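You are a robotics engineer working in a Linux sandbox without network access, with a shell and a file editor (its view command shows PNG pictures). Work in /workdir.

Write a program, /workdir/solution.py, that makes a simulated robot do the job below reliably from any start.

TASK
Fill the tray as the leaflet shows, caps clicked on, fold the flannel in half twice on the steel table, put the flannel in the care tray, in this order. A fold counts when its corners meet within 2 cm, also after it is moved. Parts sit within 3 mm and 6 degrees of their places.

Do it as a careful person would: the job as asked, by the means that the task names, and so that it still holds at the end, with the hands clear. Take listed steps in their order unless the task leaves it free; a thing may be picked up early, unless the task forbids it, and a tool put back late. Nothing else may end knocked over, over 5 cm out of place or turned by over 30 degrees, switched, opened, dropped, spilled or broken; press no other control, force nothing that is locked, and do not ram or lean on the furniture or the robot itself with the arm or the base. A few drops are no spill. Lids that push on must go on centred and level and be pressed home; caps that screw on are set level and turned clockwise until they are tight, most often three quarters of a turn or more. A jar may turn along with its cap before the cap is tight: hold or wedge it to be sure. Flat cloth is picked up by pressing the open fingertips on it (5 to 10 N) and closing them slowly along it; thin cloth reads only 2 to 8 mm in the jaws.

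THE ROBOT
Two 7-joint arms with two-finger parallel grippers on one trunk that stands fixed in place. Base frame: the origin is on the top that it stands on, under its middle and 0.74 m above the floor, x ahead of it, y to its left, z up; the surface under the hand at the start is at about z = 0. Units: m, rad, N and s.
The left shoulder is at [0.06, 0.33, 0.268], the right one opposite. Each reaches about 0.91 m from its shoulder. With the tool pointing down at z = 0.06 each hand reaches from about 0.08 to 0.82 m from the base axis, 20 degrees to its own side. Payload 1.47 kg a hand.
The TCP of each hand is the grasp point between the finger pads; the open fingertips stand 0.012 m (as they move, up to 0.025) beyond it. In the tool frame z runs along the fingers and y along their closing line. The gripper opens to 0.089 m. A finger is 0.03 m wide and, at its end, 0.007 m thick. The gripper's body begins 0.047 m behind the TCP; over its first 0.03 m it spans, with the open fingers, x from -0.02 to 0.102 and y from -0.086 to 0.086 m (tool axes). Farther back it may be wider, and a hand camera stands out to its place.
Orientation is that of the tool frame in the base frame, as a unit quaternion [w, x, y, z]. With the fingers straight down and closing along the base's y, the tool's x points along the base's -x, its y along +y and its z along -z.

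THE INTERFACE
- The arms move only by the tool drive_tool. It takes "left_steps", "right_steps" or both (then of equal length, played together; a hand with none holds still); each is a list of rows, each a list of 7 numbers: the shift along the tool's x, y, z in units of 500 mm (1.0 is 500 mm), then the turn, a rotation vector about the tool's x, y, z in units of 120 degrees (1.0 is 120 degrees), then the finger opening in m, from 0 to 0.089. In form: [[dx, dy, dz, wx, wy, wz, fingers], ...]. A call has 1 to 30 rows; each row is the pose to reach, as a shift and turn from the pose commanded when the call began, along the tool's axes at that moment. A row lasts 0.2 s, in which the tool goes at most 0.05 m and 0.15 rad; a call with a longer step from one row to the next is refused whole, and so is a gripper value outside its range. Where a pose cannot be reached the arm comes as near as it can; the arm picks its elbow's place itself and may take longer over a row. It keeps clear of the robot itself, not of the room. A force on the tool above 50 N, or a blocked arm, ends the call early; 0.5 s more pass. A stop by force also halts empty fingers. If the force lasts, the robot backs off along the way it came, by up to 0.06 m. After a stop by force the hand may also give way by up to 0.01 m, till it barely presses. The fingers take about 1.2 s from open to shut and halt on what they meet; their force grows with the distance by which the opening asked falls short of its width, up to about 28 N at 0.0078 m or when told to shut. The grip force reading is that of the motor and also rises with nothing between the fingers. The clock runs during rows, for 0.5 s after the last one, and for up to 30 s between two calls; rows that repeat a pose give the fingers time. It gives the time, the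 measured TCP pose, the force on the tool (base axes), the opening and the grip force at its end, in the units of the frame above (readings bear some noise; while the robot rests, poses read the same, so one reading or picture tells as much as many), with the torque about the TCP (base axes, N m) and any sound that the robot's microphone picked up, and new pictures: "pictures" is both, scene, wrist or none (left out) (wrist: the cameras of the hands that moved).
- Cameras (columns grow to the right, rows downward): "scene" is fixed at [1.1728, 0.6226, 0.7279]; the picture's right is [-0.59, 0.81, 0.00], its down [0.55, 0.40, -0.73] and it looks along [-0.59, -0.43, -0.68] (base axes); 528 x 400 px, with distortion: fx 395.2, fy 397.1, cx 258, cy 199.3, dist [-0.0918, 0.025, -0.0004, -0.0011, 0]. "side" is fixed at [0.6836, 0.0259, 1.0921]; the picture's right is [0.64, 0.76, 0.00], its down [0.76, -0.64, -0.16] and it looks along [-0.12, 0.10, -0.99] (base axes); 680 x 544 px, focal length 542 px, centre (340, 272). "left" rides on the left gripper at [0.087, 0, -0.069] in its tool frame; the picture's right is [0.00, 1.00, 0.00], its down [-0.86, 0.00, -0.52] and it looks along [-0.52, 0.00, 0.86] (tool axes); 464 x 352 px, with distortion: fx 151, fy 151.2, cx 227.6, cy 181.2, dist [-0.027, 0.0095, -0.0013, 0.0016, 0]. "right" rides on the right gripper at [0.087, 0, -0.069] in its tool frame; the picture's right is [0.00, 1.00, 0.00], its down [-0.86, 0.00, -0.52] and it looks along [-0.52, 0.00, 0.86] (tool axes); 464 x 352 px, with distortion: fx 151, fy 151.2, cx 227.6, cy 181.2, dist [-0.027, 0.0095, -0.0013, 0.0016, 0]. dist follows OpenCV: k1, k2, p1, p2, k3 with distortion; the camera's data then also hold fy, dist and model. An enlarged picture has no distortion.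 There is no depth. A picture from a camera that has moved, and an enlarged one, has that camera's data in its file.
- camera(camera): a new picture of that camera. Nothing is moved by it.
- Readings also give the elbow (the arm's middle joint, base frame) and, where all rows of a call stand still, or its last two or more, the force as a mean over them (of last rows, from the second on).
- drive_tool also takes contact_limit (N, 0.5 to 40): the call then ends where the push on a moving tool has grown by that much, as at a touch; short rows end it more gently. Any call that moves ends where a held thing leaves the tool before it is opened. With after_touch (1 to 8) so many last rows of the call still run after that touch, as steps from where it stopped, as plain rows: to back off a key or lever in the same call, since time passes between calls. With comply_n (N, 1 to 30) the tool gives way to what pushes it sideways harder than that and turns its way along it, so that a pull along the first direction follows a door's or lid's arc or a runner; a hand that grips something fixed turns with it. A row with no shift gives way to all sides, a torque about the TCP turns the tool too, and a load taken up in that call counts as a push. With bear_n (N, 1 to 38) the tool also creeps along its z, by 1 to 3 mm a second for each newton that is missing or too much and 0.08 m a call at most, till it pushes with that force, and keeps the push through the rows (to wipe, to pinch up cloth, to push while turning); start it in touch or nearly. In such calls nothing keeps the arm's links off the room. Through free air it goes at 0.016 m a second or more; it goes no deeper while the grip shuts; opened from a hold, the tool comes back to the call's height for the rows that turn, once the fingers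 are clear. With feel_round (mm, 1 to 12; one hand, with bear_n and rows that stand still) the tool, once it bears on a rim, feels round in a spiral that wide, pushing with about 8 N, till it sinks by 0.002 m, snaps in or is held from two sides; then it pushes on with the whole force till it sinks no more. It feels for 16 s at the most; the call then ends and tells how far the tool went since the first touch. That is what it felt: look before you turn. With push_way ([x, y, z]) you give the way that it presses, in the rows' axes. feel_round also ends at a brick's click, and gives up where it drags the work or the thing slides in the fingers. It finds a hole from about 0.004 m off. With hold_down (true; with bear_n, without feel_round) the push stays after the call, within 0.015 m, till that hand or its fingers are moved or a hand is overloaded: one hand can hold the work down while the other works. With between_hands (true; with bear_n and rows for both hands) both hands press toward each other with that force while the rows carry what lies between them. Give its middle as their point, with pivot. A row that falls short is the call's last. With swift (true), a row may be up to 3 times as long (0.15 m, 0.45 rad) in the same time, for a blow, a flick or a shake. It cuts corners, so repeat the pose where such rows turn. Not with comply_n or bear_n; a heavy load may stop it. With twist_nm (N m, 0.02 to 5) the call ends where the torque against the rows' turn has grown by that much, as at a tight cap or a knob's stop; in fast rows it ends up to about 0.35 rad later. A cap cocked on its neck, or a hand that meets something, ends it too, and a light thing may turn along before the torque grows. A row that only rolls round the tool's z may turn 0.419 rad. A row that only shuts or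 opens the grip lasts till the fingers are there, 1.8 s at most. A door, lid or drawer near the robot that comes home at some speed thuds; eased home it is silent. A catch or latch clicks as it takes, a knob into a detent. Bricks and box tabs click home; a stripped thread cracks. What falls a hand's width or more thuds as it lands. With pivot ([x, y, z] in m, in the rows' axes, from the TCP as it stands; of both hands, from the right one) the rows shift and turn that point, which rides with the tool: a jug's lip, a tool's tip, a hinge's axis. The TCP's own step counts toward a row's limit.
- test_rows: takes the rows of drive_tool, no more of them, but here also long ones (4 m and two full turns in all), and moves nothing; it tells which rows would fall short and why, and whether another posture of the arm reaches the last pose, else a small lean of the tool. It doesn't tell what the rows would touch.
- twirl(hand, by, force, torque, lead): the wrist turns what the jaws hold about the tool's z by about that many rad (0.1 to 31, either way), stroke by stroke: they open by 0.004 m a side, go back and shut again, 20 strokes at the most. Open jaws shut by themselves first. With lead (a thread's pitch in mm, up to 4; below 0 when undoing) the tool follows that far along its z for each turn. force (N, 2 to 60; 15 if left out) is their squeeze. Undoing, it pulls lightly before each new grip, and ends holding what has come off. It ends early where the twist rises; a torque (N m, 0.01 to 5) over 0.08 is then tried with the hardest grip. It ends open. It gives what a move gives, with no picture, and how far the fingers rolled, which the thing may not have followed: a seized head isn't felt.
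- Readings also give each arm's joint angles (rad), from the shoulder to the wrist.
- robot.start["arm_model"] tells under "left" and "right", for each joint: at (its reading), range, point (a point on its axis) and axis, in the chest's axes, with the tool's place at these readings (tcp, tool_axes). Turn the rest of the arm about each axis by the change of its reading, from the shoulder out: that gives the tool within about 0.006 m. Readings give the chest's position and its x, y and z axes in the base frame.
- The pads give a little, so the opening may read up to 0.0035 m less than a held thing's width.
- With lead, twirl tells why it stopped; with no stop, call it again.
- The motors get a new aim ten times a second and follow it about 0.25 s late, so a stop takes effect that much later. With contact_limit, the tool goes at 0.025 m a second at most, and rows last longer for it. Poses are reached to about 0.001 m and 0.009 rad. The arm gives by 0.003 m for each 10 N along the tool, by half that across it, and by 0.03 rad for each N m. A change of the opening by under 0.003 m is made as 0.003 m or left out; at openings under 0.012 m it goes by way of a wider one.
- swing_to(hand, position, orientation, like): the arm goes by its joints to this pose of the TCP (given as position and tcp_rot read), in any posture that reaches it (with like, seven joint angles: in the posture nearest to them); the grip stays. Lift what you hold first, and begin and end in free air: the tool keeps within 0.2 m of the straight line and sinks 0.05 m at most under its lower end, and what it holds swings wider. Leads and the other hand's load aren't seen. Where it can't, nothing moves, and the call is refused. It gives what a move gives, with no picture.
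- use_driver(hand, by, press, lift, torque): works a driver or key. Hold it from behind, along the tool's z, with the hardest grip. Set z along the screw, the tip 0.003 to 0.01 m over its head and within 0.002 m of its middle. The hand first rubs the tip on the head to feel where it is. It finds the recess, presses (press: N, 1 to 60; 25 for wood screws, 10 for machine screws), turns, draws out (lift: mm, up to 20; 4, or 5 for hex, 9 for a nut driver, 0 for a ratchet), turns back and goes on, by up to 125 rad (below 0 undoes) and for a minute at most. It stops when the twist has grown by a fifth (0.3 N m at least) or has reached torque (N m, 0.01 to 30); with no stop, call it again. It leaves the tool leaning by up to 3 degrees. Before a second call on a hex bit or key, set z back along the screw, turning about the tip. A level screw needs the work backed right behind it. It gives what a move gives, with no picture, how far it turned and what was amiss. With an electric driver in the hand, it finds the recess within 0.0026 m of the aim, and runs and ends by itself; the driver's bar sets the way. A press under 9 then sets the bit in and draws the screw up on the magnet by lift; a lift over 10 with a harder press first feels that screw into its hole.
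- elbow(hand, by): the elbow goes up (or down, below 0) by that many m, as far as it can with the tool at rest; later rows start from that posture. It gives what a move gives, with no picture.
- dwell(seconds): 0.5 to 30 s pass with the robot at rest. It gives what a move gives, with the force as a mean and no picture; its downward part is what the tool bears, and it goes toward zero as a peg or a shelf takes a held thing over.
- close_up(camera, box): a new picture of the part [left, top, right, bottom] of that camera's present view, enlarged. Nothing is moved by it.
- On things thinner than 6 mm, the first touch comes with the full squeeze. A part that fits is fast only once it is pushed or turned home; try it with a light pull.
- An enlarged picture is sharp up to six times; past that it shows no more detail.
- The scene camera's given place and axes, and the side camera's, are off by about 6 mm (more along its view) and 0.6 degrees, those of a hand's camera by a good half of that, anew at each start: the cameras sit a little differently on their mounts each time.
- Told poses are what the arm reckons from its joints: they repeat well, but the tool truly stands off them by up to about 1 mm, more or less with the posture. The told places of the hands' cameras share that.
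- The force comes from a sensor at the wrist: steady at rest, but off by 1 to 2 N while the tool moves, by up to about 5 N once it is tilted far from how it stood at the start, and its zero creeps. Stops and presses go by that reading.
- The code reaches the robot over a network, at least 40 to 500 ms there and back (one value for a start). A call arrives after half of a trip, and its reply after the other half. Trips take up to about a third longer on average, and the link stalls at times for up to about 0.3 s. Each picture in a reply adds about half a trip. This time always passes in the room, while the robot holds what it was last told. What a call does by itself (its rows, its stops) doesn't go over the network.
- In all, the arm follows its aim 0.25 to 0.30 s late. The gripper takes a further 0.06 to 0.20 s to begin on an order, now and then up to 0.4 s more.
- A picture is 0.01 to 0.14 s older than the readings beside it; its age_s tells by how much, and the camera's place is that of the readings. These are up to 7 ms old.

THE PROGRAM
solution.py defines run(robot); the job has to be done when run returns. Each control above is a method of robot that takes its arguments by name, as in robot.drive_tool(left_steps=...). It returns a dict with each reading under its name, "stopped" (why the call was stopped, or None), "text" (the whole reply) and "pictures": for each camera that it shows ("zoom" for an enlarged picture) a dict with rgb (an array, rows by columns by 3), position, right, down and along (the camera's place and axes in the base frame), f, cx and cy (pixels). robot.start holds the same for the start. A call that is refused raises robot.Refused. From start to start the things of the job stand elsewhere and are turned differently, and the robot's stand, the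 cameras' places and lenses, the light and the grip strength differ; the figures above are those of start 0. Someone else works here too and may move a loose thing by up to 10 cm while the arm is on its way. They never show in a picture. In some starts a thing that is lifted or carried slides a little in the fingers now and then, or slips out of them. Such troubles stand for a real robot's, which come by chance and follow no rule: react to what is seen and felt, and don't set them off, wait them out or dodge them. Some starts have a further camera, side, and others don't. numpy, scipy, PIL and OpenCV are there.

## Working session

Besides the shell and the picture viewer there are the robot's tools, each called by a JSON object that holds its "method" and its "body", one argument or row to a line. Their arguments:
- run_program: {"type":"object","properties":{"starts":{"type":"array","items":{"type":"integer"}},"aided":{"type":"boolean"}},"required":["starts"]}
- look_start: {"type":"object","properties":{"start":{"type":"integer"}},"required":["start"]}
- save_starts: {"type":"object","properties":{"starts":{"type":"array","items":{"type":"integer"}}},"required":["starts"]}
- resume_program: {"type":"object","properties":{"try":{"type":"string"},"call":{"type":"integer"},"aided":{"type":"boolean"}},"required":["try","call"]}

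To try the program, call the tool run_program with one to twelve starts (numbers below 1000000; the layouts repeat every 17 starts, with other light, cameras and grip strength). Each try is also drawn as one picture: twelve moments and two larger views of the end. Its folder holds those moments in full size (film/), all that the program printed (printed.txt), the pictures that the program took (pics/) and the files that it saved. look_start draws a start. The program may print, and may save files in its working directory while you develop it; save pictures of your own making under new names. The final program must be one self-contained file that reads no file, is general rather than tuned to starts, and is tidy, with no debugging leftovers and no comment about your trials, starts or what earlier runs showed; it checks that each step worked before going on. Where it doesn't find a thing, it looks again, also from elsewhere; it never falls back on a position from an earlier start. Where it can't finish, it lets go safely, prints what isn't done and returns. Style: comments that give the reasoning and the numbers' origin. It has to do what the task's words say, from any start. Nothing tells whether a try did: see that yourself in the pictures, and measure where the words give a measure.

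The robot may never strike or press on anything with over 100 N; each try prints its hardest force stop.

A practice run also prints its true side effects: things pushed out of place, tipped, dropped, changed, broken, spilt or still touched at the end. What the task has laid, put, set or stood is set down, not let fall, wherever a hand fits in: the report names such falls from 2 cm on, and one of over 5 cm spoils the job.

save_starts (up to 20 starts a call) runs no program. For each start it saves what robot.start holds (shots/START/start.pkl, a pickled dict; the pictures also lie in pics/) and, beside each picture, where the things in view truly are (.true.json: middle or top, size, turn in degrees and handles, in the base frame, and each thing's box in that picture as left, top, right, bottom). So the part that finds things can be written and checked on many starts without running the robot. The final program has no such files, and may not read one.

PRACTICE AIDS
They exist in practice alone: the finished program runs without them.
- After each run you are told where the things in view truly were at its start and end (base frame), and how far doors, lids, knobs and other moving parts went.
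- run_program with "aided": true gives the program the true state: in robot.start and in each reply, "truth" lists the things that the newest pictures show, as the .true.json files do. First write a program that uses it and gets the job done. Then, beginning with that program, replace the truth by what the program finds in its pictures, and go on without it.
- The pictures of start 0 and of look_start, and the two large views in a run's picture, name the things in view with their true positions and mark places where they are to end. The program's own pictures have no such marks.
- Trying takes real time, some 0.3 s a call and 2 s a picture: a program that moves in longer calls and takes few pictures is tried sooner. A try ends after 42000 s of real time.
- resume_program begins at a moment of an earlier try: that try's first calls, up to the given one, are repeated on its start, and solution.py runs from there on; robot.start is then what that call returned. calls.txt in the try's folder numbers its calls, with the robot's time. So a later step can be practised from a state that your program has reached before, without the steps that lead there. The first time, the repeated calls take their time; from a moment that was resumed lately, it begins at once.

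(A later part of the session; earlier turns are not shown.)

```bash
cd /workdir; wc -l w/src/*; ls w | head -100
```

```text
   139 w/src/a_head.py
   142 w/src/b_arms.py
   209 w/src/c_view.py
   202 w/src/d_things.py
   146 w/src/d_tscene.py
    94 w/src/e_pilot.py
   165 w/src/e_scout.py
   410 w/src/f_tray.py
   120 w/src/g_shape.py
   496 w/src/h_flannel.py
    29 w/src/z_run.py
  2152 total
ac.py
ac2.py
arm.py
b6.sh
build.py
cam.py
ce.py
cl0.py
cl1.py
col.py
cv.py
d11.py
dat.py
dc.py
dev.py
dry.py
dryx.py
e1.py
e2.py
e3.py
e4.py
e5.py
e6.py
ed.py
f1.py
f2.py
fake.py
fk.sh
fl.sh
h1.py
h2.py
h3.py
hb.py
heaps.py
hv.py
keys.py
lg.sh
lib0.py
m1.png
m2.png
mkkeys.py
ml.py
mont.py
mt.py
opt.py
plan.py
post.py
post2.py
ring.py
sd.py
seq.py
so.py
sol_026.py.txt
sp.py
sp2.py
spreads.pkl
sq.sh
sqv.py
src
src_018
src_019
src_023
src_024
src_025
src_026
src_027
st.py
stacks.pkl
stv.py
sub.py
sv.py
sv2.py
t1.py
t10.py
t11.py
t2.py
t3.py
t4.py
t5.py
t6.py
t7.py
t8.py
t9.py
tr.py
tv.py
un.py
v1.py
vs.py
x0.py
x1.py
x2.py
x3.py
x4.py
x5.py
x6.py
x7.py
x8.py
xk.py
```

```bash
cd /workdir/w/src; cat g_shape.py
```

```text
# ---------------------------------------------------------------- the flannel's shape

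SIDE = 0.3  # of the spread flannel's outline, as measured
STRIDE = 0.002
MEET = 0.0225  # the corners have to meet within 2 cm; in the pictures that reads 2.5 mm more
# By the number of folds: the outline's length and width, the least and most that a side may be over that,
# and how blunt a corner may be.  Corners that miss each other by 2 cm make a side 1 cm longer.
NEAT = {0: ((SIDE, SIDE), -0.012, 0.015, 0.009),
        1: ((SIDE, 0.148), -0.018, 0.016, 0.012),
        2: ((0.148, 0.148), -0.016, 0.022, 0.015)}


class Shape:
    """The flannel's outline on a level plane, as points that run round it to the left."""

    def __init__(self, view, image, xy, z):
        self.view = view
        steps = span(0.3, 0.001)
        cells = at_height(xy + grid(steps, steps).reshape(len(steps), -1, 2), z)
        shown = view.shows(cells)
        patch = largest_patch((view.sample(image, cells) > 0.5) & shown, 3)
        if patch.sum() < 1000:
            raise Trouble("the flannel is not to be seen")
        self.whole = not (maximum_filter(patch, 7) & ~shown).any()
        contour = cv2.findContours(patch.astype(np.uint8), cv2.RETR_EXTERNAL, cv2.CHAIN_APPROX_NONE)[0][0]
        self.area = cv2.contourArea(contour) * 1e-6
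        points = gaussian_filter(cells[contour[:, 0, 1], contour[:, 0, 0], :2], (1.5, 0), mode="wrap")
        lengths = np.cumsum(np.linalg.norm(points - np.roll(points, 1, 0), axis=1))
        self.points = np.transpose([np.interp(np.arange(0, lengths[-1], STRIDE), lengths, values, period=lengths[-1])
                                    for values in points.T])
        self.middle = (self.points.min(0) + self.points.max(0)) / 2

    def chords(self, reach):
        """From each point, the ways to the points this far back and ahead along the outline."""
        return [unit(np.roll(self.points, side * round(reach / STRIDE), 0) - self.points) for side in (1, -1)]

    def bend(self, reach):
        """How far the outline turns left at each point, taken over this reach."""
        back, ahead = self.chords(reach)
        return nearest_turn(heading(ahead.T) - heading(-back.T), 0)

    def inward(self, index):
        """The way that halves the corner at a point."""
        back, ahead = self.chords(0.03)
        return heading(across(ahead[index] - back[index]))

    @cached_property
    def tips(self):
        """By its point's number, how much each tip looks like a true corner (1) and not like a fold's end."""
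        bends = [self.bend(reach) for reach in (0.012, 0.025, 0.05)]
        likeness = np.mean([np.minimum(bend / rad(full), 1) for bend, full in zip(bends, (70, 80, 90))], 0)
        peaks = (bends[1] == maximum_filter(bends[1], 25, mode="wrap")) & (bends[1] > rad(35))
        return {index: likeness[index] for index in np.flatnonzero(peaks)}

    def run(self, first, second):
        """The numbers of the points from one to another."""
        return np.arange(first, first + (second - first) % len(self.points)) % len(self.points)

    def edge_likeness(self, first, second):
        """The outline from one corner to the next is a little shorter than a side, and has no tip in it: 0 at best."""
        run = self.run(first, second)
        # A misfit of 4 cm in length weighs as much as 6 cm of stretch or a bulge of 30 degrees.
        bulge = self.bend(0.025)[run[12:-12]].max(initial=rad(15)) - rad(15)
        stretch = max(np.linalg.norm(self.points[first] - self.points[second]) - SIDE - 0.005, 0)
        return -5.5 * abs(len(run) * STRIDE - 0.29) - 3.5 * stretch - 0.4 * bulge

    def corners(self, yaw):
        """Where its four sides meet, round to the left from the hind right corner as seen along this heading."""
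        turn = nearest_turn(rad(cv2.minAreaRect(self.points.astype(np.float32))[2]), yaw, np.pi / 2)
        ends = np.argmax(self.points @ Frame(np.zeros(2), turn).to_base(SQUARE).T, 0)
        lines = []
        for first, second in zip(ends, np.roll(ends, -1)):
            side = self.points[np.append(self.run(first, second), [second] * 2)]
            dx, dy, x, y = cv2.fitLine(side.astype(np.float32), cv2.DIST_L1, 0, 1e-4, 1e-3).ravel()
            lines.append([-dy, dx, dy * x - dx * y])
        meets = np.cross(np.roll(lines, 1, 0), lines)
        return meets[:, :2] / np.where(meets[:, 2:] == 0, 1e-9, meets[:, 2:])

    def sides(self, yaw):
        corners = self.corners(yaw)
        return np.linalg.norm(np.roll(corners, -1, 0) - corners, axis=1)

    def is_folded(self, folds, yaw):
        """Whether it is the rectangle that so many neat folds make, the first of them along this heading."""
        size, least, most, blunt = NEAT[folds]
        excess = self.sides(yaw) - np.tile(size, 2)
        # A dog-ear shows as an outline that falls short of a corner.
        return least < excess.min() and excess.max() < most and cdist(self.corners(yaw), self.points).min(1).max() < blunt

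    def hem(self, corner, outward, aside, z, clear, least):
        """How far in from a corner the top layer ends: there the shadow under its edge begins."""
        inward, side = np.arange(0.075, -0.008, -0.0005), np.arange(0, 0.025, 0.001)
        shade, steps = np.log(self.view.rgb + 8).mean(2), 0
        for slant in span(0.2, 0.05):
            cells = corner - np.add.outer(inward, slant * side)[..., None] * outward - np.outer(clear + side, aside)
            steps = np.maximum(steps, np.abs(gaussian_filter(self.view.sample(shade, at_height(cells, z)).mean(1), 2, order=1)))
        first = np.argmax(np.append(steps[:-1] > least, True))
        return max(inward[first + steps[first:first + 8].argmax()], 0)

    def mismatch(self, yaw, z, covered=None):
        """Of the twice folded flannel, how far the corners lie apart; the top one is at this height.

        Corners that the top layer hides count only if covered tells where they are.
        """
        corners = self.corners(yaw)
        outward = unit(corners[0] + corners[3] - corners[1] - corners[2])
        aside = across(outward)
        # The weave makes steps of 0.008 in the shade, the layer's end 0.04 and its side 0.02.
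        short = self.hem(corners[0], outward, aside, z, 0.017, 0.022)
        narrow = self.hem(corners[0], aside, outward, z, short + 0.006, 0.014)
        ways = (self.points - corners[0]) @ np.array([outward, aside]).T + [short, narrow]
        # The outline rounds the corners off by 1.5 mm.
        seen = np.linalg.norm(ways[(ways > [-0.003, -0.012]).all(1)], axis=1).max(initial=0) + 0.0015
        if covered is None:
            return seen
        # An upper half that reaches too far also hides the layers' offsets, which come to 1 cm more.
        return max(seen, np.linalg.norm(corners[0] - short * outward - narrow * aside - covered),
                   np.linalg.norm(corners[0] - covered) + 0.01)
```

```bash
cd /workdir/w/src; cat h_flannel.py | head -420
```

```text
# ---------------------------------------------------------------- the flannel

SITE_Y = 0.205  # from the table's edge to the middle of the spread flannel, which is short of the mast
HOVER_Z = 0.14
HANG_Z = 0.37  # here the flannel hangs free by two corners
SPAN = 0.115  # half the hands' distance at which its edge is still slack
LOOSE = 0.016  # the opening at which the fingers begin to let go
# Spreading: (way beyond the site, height).  The hem lands first and the rest is drawn out after it.
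DRAW = ((0.195, HANG_Z), (0.165, 0.32), (-0.07, 0.08), (-0.13, 0.04))
# Folding: (way still to go, height).  The fingers hold it 0.1 m from the fold, and stay within that.
ARC = ((0.12, 0.115), (0.087, 0.115), (0.025, 0.072))
# Laying the folded flannel down: (way still to go, height).  It hangs 0.14 m below the TCP and must clear the bottles.
DRAPE = ((0.115, 0.27), (0.12, 0.16), (0.112, 0.118), (0.045, 0.074))
STACK_Z = 0.022  # the top of the four layers


def level(xy, z, yaw, opening=0.0):
    """A pose with the fingers straight down."""
    return np.array([*xy, z, yaw, 0, 0, opening])


@dataclass
class Pinch:
    """How a hand takes cloth, or lets it go.

    One fingertip stays on the spot.  The other sweeps inward as the fingers shut, or back as they
    open, and the hand leans to keep that one lower by drop.  With no inward, both move alike.
    """
    spot: np.ndarray
    yaw: float
    opening: float
    inward: np.ndarray = field(default_factory=lambda: np.zeros(2))
    drop: float = 0.0
    least: float = 0.0  # the opening at which the spot lies midway between the fingertips

    def pose(self, z, opening=None):
        """The pose with the spot at this height."""
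        opening = self.opening if opening is None else opening
        side = np.round(across(way(self.yaw)) @ self.inward)
        # Leaning by more than 22 degrees, the gripper's body would come down on the table.
        roll = side * np.arcsin(np.clip(self.drop / (opening + 0.007), -0.375, 0.375))
        spot = tool_axes(self.yaw, 0, roll) @ [0, side * (self.least - opening) / 2, tip_length(opening)]
        return np.r_[at_height(self.spot, z) - spot, self.yaw, 0, roll, opening]

    def low(self):
        """The pose with the fingertips about to touch."""
        return self.pose(self.drop + 0.006)

    def holding(self, z):
        return np.r_[self.pose(z, self.least)[:6], 0]


class Folder:
    """Spreads the flannel out, folds it twice and lays it in the tray."""

    def __init__(self, arms, eyes, scene, pilot, scout):
        self.arms, self.eyes, self.scene, self.pilot, self.scout = arms, eyes, scene, pilot, scout
        self.xy = None  # where the flannel is expected
        self.yaw = None  # the heading along which it lies: from the open end to the second fold
        self.released = None  # where the fingers last let it go, which is on its top layer
        self.covered = None  # the lower corners' place, as seen before the second fold covered it
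        self.tried = []  # pairs of tips that did not lead to a spread flannel
        self.taken = {}  # by hand, the pinch by which it holds the flannel

    def fold_and_stow(self):
        """Look, and take the step that fits; whatever is not a neat fold of our own is spread out anew."""
        steps = (self.first_fold, self.second_fold, self.stow)
        self.yaw = self.scene.table.yaw
        done = lifts = setbacks = 0
        for _ in range(30):
            try:
                shape = self.look(min(done, 2))
                if done == 3 and self.is_stowed(shape):
                    return
                ready = next((folds for folds in range(min(done, 2), -1, -1) if self.is_ready(shape, folds)), None)
                doubled = shape.area < 0.6 * SIDE ** 2
                if ready is not None and steps[ready](shape):
                    done, lifts = ready + 1, 0
                elif doubled and (done or lifts == 4 or shape.is_folded(2, self.yaw)):
                    # Two hands would take all the layers at once, and lay them down as they are.
                    self.peel(shape, setbacks)
                    done = lifts = 0
                else:
                    done, lifts = 0, lifts + 1 if doubled else 0
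                    self.spread(shape)
                setbacks = 0
            except Trouble as trouble:
                print(f"Setback with the flannel: {trouble}")
                self.put_back()
                setbacks += 1
                if setbacks > 5:
                    raise
        raise Trouble("the flannel does not come out neatly")

    def is_ready(self, shape, folds):
        """Whether it has so many neat folds and lies on the table, about as it was laid."""
        yaw = self.scene.table.yaw
        corners = shape.corners(yaw)
        return (shape.is_folded(folds, yaw) and not self.scene.ground(shape.middle)
                and abs(nearest_turn(heading(corners[1] - corners[0]) - yaw, 0)) < rad(25)
                and (folds < 2 or shape.mismatch(yaw, STACK_Z, self.covered) < MEET))

    def is_stowed(self, shape):
        return (np.all(np.abs(self.scene.tray.to_own(shape.points) - [0, BAY_Y]) < BAY_HALF + 0.008)
                and shape.is_folded(2, self.yaw) and shape.mismatch(self.yaw, FLOOR_Z + STACK_Z) < MEET)

    def outline(self, xy, z, reach):
        """The flannel round a place, as the left camera sees it from where it is."""
        view = self.eyes.close(at_height(xy, z), reach)
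        cloth, light = view.cloth(self.scene.tray_tone), view.hsv[2]
        if self.scene.ground(xy):
            # In deep shade, the bay's walls lose the green that sets them off from the flannel.
            cloth = cloth * (light > 0.42 * np.average(light, weights=cloth + 1e-9))
        return Shape(view, cloth, xy, z)

    def look(self, folds):
        """The whole flannel from above, with the right hand out of the way."""
        self.pilot.travel("right", ASIDE["right"])
        for _ in range(4):
            if self.xy is None:
                self.scene.find_cloth(self.scout.find_tray())
                if not self.scene.heap.n:
                    continue
                self.xy = (self.scene.heap.mins + self.scene.heap.maxes) / 2
            xy, self.xy = self.xy, None
            self.pilot.travel("left", self.scout.station(xy, 0.22 if folds == 2 else 0.31, rad(15), WIDE))
            shape = self.outline(xy, 0.004 + 0.005 * folds, 0.17 if folds == 2 else 0.25)
            # Even in a heap, it covers over an eighth of its area.
            if shape.area > SIDE ** 2 / 8 or not shape.whole:
                self.xy = shape.middle
            if shape.area > SIDE ** 2 / 8 and (shape.whole or np.linalg.norm(shape.middle - xy) < 0.015):
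                return shape
        raise Trouble("it is not to be seen whole")

    def corner(self, expected, outward, aside):
        """A corner as seen from close by; outward and aside are the ways out over its two edges."""
        x, y = np.array([outward, aside]) @ (self.outline(expected, 0.008, 0.075).points - expected).T
        end, side = 0.0, 0.0
        for near in (0.015, 0.005):
            # The sheen on a crease cuts slits into the outline, so each row counts by its outermost point.
            ends = np.array([x[np.abs(side - y - row) < STRIDE].max(initial=-1) for row in np.arange(near, 0.055, STRIDE)])
            ends = ends[np.abs(ends - end) < 0.045]
            # A corner that is held above it may hide much of the end, and only ever looks farther out.
            end = np.percentile(ends, 20) if len(ends) else end
            sides = y[(np.abs(x - end + 0.018) < 0.01) & (np.abs(y) < 0.03)]
            if min(len(ends), len(sides)) < 4:
                raise Trouble("its corner is not where it was")
            side = np.median(sides)
        return expected + end * outward + side * aside

    def gap(self, paths):
        """The least room that the hands have at these poses, to each other and to the things; -1 if out of reach."""
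        gaps = []
        if len(paths) == 2:
            # The left hand waits over its pinch while the right one comes.
            left, right = (np.r_[paths[hand][0][:2], 0.125, paths[hand][0][3:]] for hand in HANDS)
            gaps += [self.pilot.apart({"left": left, "right": right + share * (ASIDE["right"] - right)}) for share in (0.1, 0.25, 0.5)]
        for poses in zip(*paths.values()):
            poses = dict(zip(paths, poses))
            for hand, pose in poses.items():
                axes = tool_axes(*pose[3:6])
                if abs(pose[3] - azimuth(hand, pose)) > WRIST_TURN or not reachable(hand, pose[:3], axes, 0.35 if pose[5] == 0 else 0.15):
                    return -1
                gaps.append(self.scene.room(pose[:3] + hand_points(pose[6]) @ axes.T, self.scene.others(), False))
            gaps.append(self.pilot.apart({**ASIDE, **poses}))
        return min(gaps)

    def hover(self, pinches, paths):
        """Bring the hands over their pinches; paths are what is to follow."""
        if "left" not in pinches:
            self.pilot.travel("left", ASIDE["left"], HOVER_Z)
        for hand, pinch in pinches.items():
            self.pilot.travel(hand, pinch.pose(0.1), HOVER_Z, [pinch.low(), *paths[hand]])

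    def take(self, pinches, paths, force, least):
        """Press the open fingertips on the cloth, shut them slowly and go to the first pose of the paths."""
        arms = self.arms
        arms.move({hand: [pinch.pose(0.055)] for hand, pinch in pinches.items()})
        arms.move({hand: [pinch.low()] for hand, pinch in pinches.items()}, step=0.005, contact_limit=5)
        arms.move({hand: [np.full(7, KEEP)] * 5 for hand in pinches}, bear_n=force)
        heights = {hand: arms.position(hand)[2] - pinch.pose(0)[2] for hand, pinch in pinches.items()}
        self.taken = pinches
        # Shut faster than 4 mm a row, the fingertips slide over the cloth.
        openings = np.r_[np.arange(max(pinch.opening for pinch in pinches.values()), 0, -0.004)[1:], 0, 0]
        for _ in range(3):
            try:
                arms.move({hand: [pinch.pose(heights[hand], opening) for opening in openings]
                           for hand, pinch in pinches.items()}, bear_n=force)
                break
            except Slip:
                # A crease that flattens between the pads passes for that; they are not shut yet.
                openings = openings[openings < max(map(arms.width, pinches)) + 1e-6]
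        # The four layers read 0.016.
        if max(map(arms.width, pinches)) > 0.03:
            self.taken = {}
            raise Trouble("the fingers met something hard")
        arms.move({hand: path[:1] for hand, path in paths.items()}, 0.025)
        if min(map(arms.width, pinches)) < least:
            raise Trouble("the fingers did not get it")

    def lay(self, pinches, z, stroke=True):
        """Open one finger only, so that the end in the fingers falls out flat after it."""
        self.taken, self.released = {}, pinches["left"].spot
        self.arms.fingers(list(pinches), LOOSE)
        self.arms.move({hand: [pinch.pose(z, opening) for opening in np.r_[np.linspace(LOOSE, pinch.opening, 8)[1:], pinch.opening]]
                        for hand, pinch in pinches.items()})
        if stroke:
            self.stroke(pinches, z)
        self.rise(pinches)

    def stroke(self, pinches, z):
        """Let the second finger follow the first, just over the cloth; that tips over an end which has curled back."""
        shifts = np.r_[np.arange(0.008, 0.041, 0.008), 0.04]
        # Close to the robot's foot, the stroke may fall short.
        with suppress(Trouble):
            self.arms.move({hand: [replace(pinch, spot=pinch.spot - shift * pinch.inward).pose(z, pinch.opening - shift)
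                                   for shift in shifts] for hand, pinch in pinches.items()})

    def rise(self, hands):
        self.arms.move({hand: [[KEEP, KEEP, max(self.arms.position(hand)[2], 0.11), *[KEEP] * 4]] for hand in hands}, 0.025)

    def put_back(self):
        """After a setback, let down what is still held, and leave the hands open and clear."""
        arms = self.arms
        holding = {hand: pinch for hand, pinch in self.taken.items() if arms.width(hand) > 0.001}
        self.taken = {}
        for hand in set(HANDS) - set(holding):
            arms.fingers([hand], max(arms.opening[hand], 0.05))
            self.pilot.travel(hand, ASIDE[hand]) if holding else self.rise([hand])
        if len(holding) == 1:
            (hand, pinch), = holding.items()
            # From high up it is laid out at the site, where it cannot slide off the table.
            if arms.position(hand)[2] > 0.13:
                return self.draw([hand], 1, 0.0)
            arms.move({hand: [level(pinch.spot, KEEP, pinch.yaw)]}, 0.025)
        if holding:
            arms.move({hand: [level([KEEP, KEEP], 0.055, KEEP)] for hand in holding}, 0.025, contact_limit=8)
            arms.fingers(list(holding), 0.05)
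            self.rise(holding)

    # ---- spreading

    def site(self):
        """Where to spread it: 2.5 cm short of the tray, and no farther out than the right hand reaches well."""
        table = self.scene.table
        nearest = table.to_own(self.scene.tray.to_base(SQUARE * TRAY_HALF))[:, 0].min()
        return Frame(table.to_base([min(nearest - SIDE / 2 - 0.025, 0.24), SITE_Y]), table.yaw)

    def hanging(self, hand, sense, half, beyond=0.15, z=HANG_Z):
        """The pose in which a hand holds its corner; sense is 1 to draw it toward the table's edge, -1 away from it."""
        site, side = self.site(), 1 if hand == "left" else -1
        # The flannel is drawn 1 cm past the site's middle; toward the mast, that is made up for.
        pose = level(site.to_base([side * half, sense * (beyond + 0.005) - 0.005]), z, site.yaw - rad(45) * (1 + sense + side))
        if hand == "left" and sense < 0:
            # High over the table's edge, it only reaches with its fingers leaning outward.
            pose[4] = np.interp(z, [0.08, HANG_Z], [0, rad(30)])
        return pose

    def drawing(self, hand, sense, half):
        return [self.hanging(hand, sense, half, *point) for point in DRAW]

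    def plan_lift(self, tips, sense=1, opening=0.06):
        """Pinches for these tips (place and inward heading, by hand), paths that hang the flannel up and the sense; or None."""
        half = SPAN * (len(tips) - 1)
        ends = {hand: self.hanging(hand, sense, half) for hand in tips}
        middle = np.mean([xy for xy, _ in tips.values()], 0)
        turn = 0.0
        if len(tips) == 2:
            # Turned farther than this, the arms would cross.
            turn = nearest_turn(self.scene.table.yaw - heading(tips["left"][0] - tips["right"][0]), rad(-45))
            if not rad(-140) < turn < rad(50):
                return None
        # Shut along the line that halves a corner, the fingers get the very corner.
        for skew, inset in ((0, 0.015), (20, 0.015), (-20, 0.015), (40, 0.015), (-40, 0.015), (0, 0.035)):
            pinches, paths = {}, {}
            for hand, (xy, inward) in tips.items():
                side, end = 1 if hand == "left" else -1, ends[hand]
                # A corner that is twisted against the other one would roll the edge between them over.
                twist = self.scene.table.yaw + sense * rad(90 + 45 * side) - inward - side * rad(skew)
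                yaw = end[3] - nearest_turn(twist, turn, np.pi * len(tips))
                pinches[hand] = pinch = Pinch(xy + inset * way(inward), yaw, opening)
                # The hands go round each other, not past each other.
                spoke, goal = pinch.spot - middle, np.mean([pose[:2] for pose in ends.values()], 0)
                paths[hand] = [level(middle + share * (goal - middle) + way(heading(spoke) + share * turn)
                                     * np.interp(share, [0, 0.6], [np.linalg.norm(spoke), half]),
                                     z, yaw + share * (end[3] - yaw))
                               for share, z in ((0, 0.09), (0, 0.2), (0.25, 0.29), (0.5, 0.34), (0.75, HANG_Z))] + [end]
            # A wall of the tray must not stand between the fingers.
            swept = [pinch.spot + np.outer(span(opening / 2, 0.002), across(way(pinch.yaw))) for pinch in pinches.values()]
            if (self.scene.tray.distance(at_height(swept, 0.02)).min() > 0.005
                    and self.gap({hand: [pinches[hand].low(), *paths[hand], *self.drawing(hand, sense, half)] for hand in tips}) > 0):
                return pinches, paths, sense
        return None

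    def choose_tips(self, shape):
        """The tips that are likeliest the two ends of one edge, and the sense in which to draw them.

        Now and then it is one tip, which shakes up what lies double.
        """
        options = [(likeness - 1.5, {hand: index}, 1) for index, likeness in shape.tips.items() for hand in HANDS]
        for first, second in permutations(shape.tips, 2):
            if np.linalg.norm(shape.points[first] - shape.points[second]) > 0.16:
                likeness = shape.tips[first] + shape.tips[second] + shape.edge_likeness(first, second)
                # Either way, the same face stays up.  Toward the table's edge there is more room.
                options += [(likeness, {"right": first, "left": second}, 1), (likeness - 0.05, {"right": second, "left": first}, -1)]

        def merit(option):
            places = shape.points[list(option[1].values())]
            return option[0] - sum(len(old) == len(places) and np.abs(old - places).max() < 0.04 for old in self.tried)

        for _, choice, sense in sorted(options, key=merit, reverse=True):
            tips = {hand: (shape.points[index], shape.inward(index)) for hand, index in choice.items()}
            if self.plan_lift(tips, sense):
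                self.tried.append(shape.points[list(choice.values())])
                return tips, sense
        raise Trouble("there is no room to take it")

    def from_above(self, xy, inward):
        """A tip as seen from straight above, where its unknown height does not shift it."""
        self.pilot.travel("left", self.scout.station(xy, 0.17, rad(15), WIDE))
        shape = self.outline(xy, 0.004, 0.11)
        near = [(likeness - np.linalg.norm(shape.points[index] - xy) / 0.05, index) for index, likeness in shape.tips.items()]
        merit, index = best(near + [(0, None)])
        return (shape.points[index], shape.inward(index)) if merit > 0 else (xy, inward)

    def spread(self, shape):
        """Hang it up by two corners, and draw it out over the table."""
        tips, sense = self.choose_tips(shape)
        plan = self.plan_lift({hand: self.from_above(*tip) for hand, tip in tips.items()}, sense) or self.plan_lift(tips, sense)
        self.draw_out(*plan, 7)
        # If it has not opened, the same edge would only bring the same again.
        self.tried = [self.site().to_base(SQUARE[:2] * [1, sense] * SIDE / 2)]

    def peel(self, shape, misses):
        """Hang it up by a narrow pinch in its top layer alone, a little wider after each miss; it then falls open."""
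        near = shape.middle if self.released is None else self.released
        for index in sorted(shape.tips, key=lambda index: np.linalg.norm(shape.points[index] - near)):
            inward = shape.inward(index)
            for hand in HANDS:
                plan = self.plan_lift({hand: (shape.points[index] + 0.045 * way(inward), inward)}, opening=0.04 + 0.005 * misses)
                if plan:
                    self.tried = []
                    return self.draw_out(*plan, 6 + misses)
        raise Trouble("there is no room to take it")

    def draw_out(self, pinches, paths, sense, force):
        arms, half = self.arms, 0.0
        self.hover(pinches, {hand: path + self.drawing(hand, sense, SPAN)[-1:] for hand, path in paths.items()})
        self.take(pinches, paths, force, 0.0012)
        arms.move({hand: path[1:] for hand, path in paths.items()}, 0.035)
        if len(pinches) == 2:
            arms.move({hand: [self.hanging(hand, sense, SPAN + 0.02)] for hand in pinches}, 0.005, contact_limit=2)
            half = np.linalg.norm(arms.position("left") - arms.position("right")) / 2 - 0.003
        self.draw(list(pinches), sense, half)

    def draw(self, hands, sense, half):
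        """Lay down what hangs from these hands."""
        self.xy = self.site().xy
        self.arms.move({hand: self.drawing(hand, sense, half) for hand in hands}, 0.035)
        self.taken, self.released = {}, self.arms.position(hands[0])[:2]
        self.arms.fingers(hands, 0.05)
        self.rise(hands)

    # ---- folding

    def arc(self, pinch, landing, z, higher=0.0):
        """The path that carries what a pinch takes over to where it is let go."""
        ahead = unit(landing.spot - pinch.spot)
        return [level(pinch.spot + 0.03 * ahead, 0.055, pinch.yaw),
                *(level(landing.spot - back * ahead, height + higher, pinch.yaw) for back, height in ARC), landing.holding(z)]

    def first_fold(self, shape):
        """Each hand takes a far corner to the corner at the table's edge; tells whether there was room for that."""
        corners = shape.corners(self.scene.table.yaw)
        # The second fold will push the inner layer out by pi times its thickness, 23 mm.
        # Laid slack and a little askew, it stands out by less, and alike at both its ends.
        askew = {hand: shift * unit(corners[0] - corners[1]) for hand, shift in zip(HANDS, (0.017, -0.004))}
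        for turn, inset in grid([np.pi, 0], [0.04, 0.055]):
            pinches, landings = {}, {}
            for hand, order in (("left", [2, 1, 3, 0]), ("right", [3, 0, 2, 1])):
                start, end, other_start, other_end = corners[order]
                ahead, inward = unit(end - start), unit(other_start - start)
                # The right hand may have to take it farther from the corner, to clear the mast.
                within = inset if hand == "right" else 0.04
                spot = start + within * inward + 0.046 * ahead
                yaw = nearest_turn(heading(across(ahead)), heading(inward) + turn * (hand == "left"), np.pi)
                pinches[hand] = Pinch(spot, nearest_turn(yaw, azimuth(hand, spot)), 0.05, ahead)
                # The lower half is drawn along by some 3 mm.
                landings[hand] = Pinch(end + within * unit(other_end - end) - (0.052 if hand == "left" else 0.042) * ahead + askew[hand],
                                       pinches[hand].yaw, 0.075, -ahead, least=LOOSE)
            paths = {hand: self.arc(pinches[hand], landings[hand], 0.017) for hand in HANDS}
            if self.gap({hand: [pinches[hand].low(), *paths[hand], landings[hand].pose(0.017)] for hand in HANDS}) > -0.001:
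                break
        else:
            return False
        self.hover(pinches, paths)
        self.take(pinches, paths, 7, 0.002)
        self.arms.move({hand: path[1:] for hand, path in paths.items()}, 0.025)
        self.lay(landings, 0.017)
        self.xy = [0.375, 0.375, 0.125, 0.125] @ corners
        return True

    def second_fold(self, shape):
        """The left hand takes both layers at the end by the tray to the other end; tells whether there was room."""
        corners = shape.corners(self.scene.table.yaw)
        ahead = unit(corners[0] + corners[3] - corners[1] - corners[2])
        aside = across(ahead)
        yaw = nearest_turn(heading(aside), azimuth("left", shape.middle))
        # The open end needs room from the right arm's foot, so it must not come to lie far behind the mast.
        pull = np.clip(0.035 - self.scene.table.to_own(corners[0])[0], 0, 0.05)

        def plan(start, end, higher):
            # The outer fingertip runs on the table and scoops up both layers.
            pinch = Pinch(start + 0.055 * ahead - 0.07 * aside, yaw, 0.068, ahead, 0.0075)
            # The inner layer's end falls out 55 mm beyond the fingers, and the outer one's 48 mm.
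            # Both are laid 2 mm inside the long edge, for they creep toward it on the way to the tray.
            landing = Pinch(end - 0.052 * ahead - 0.0705 * aside, yaw, 0.075, -ahead, least=LOOSE)
            path = self.arc(pinch, landing, 0.029, higher)
```

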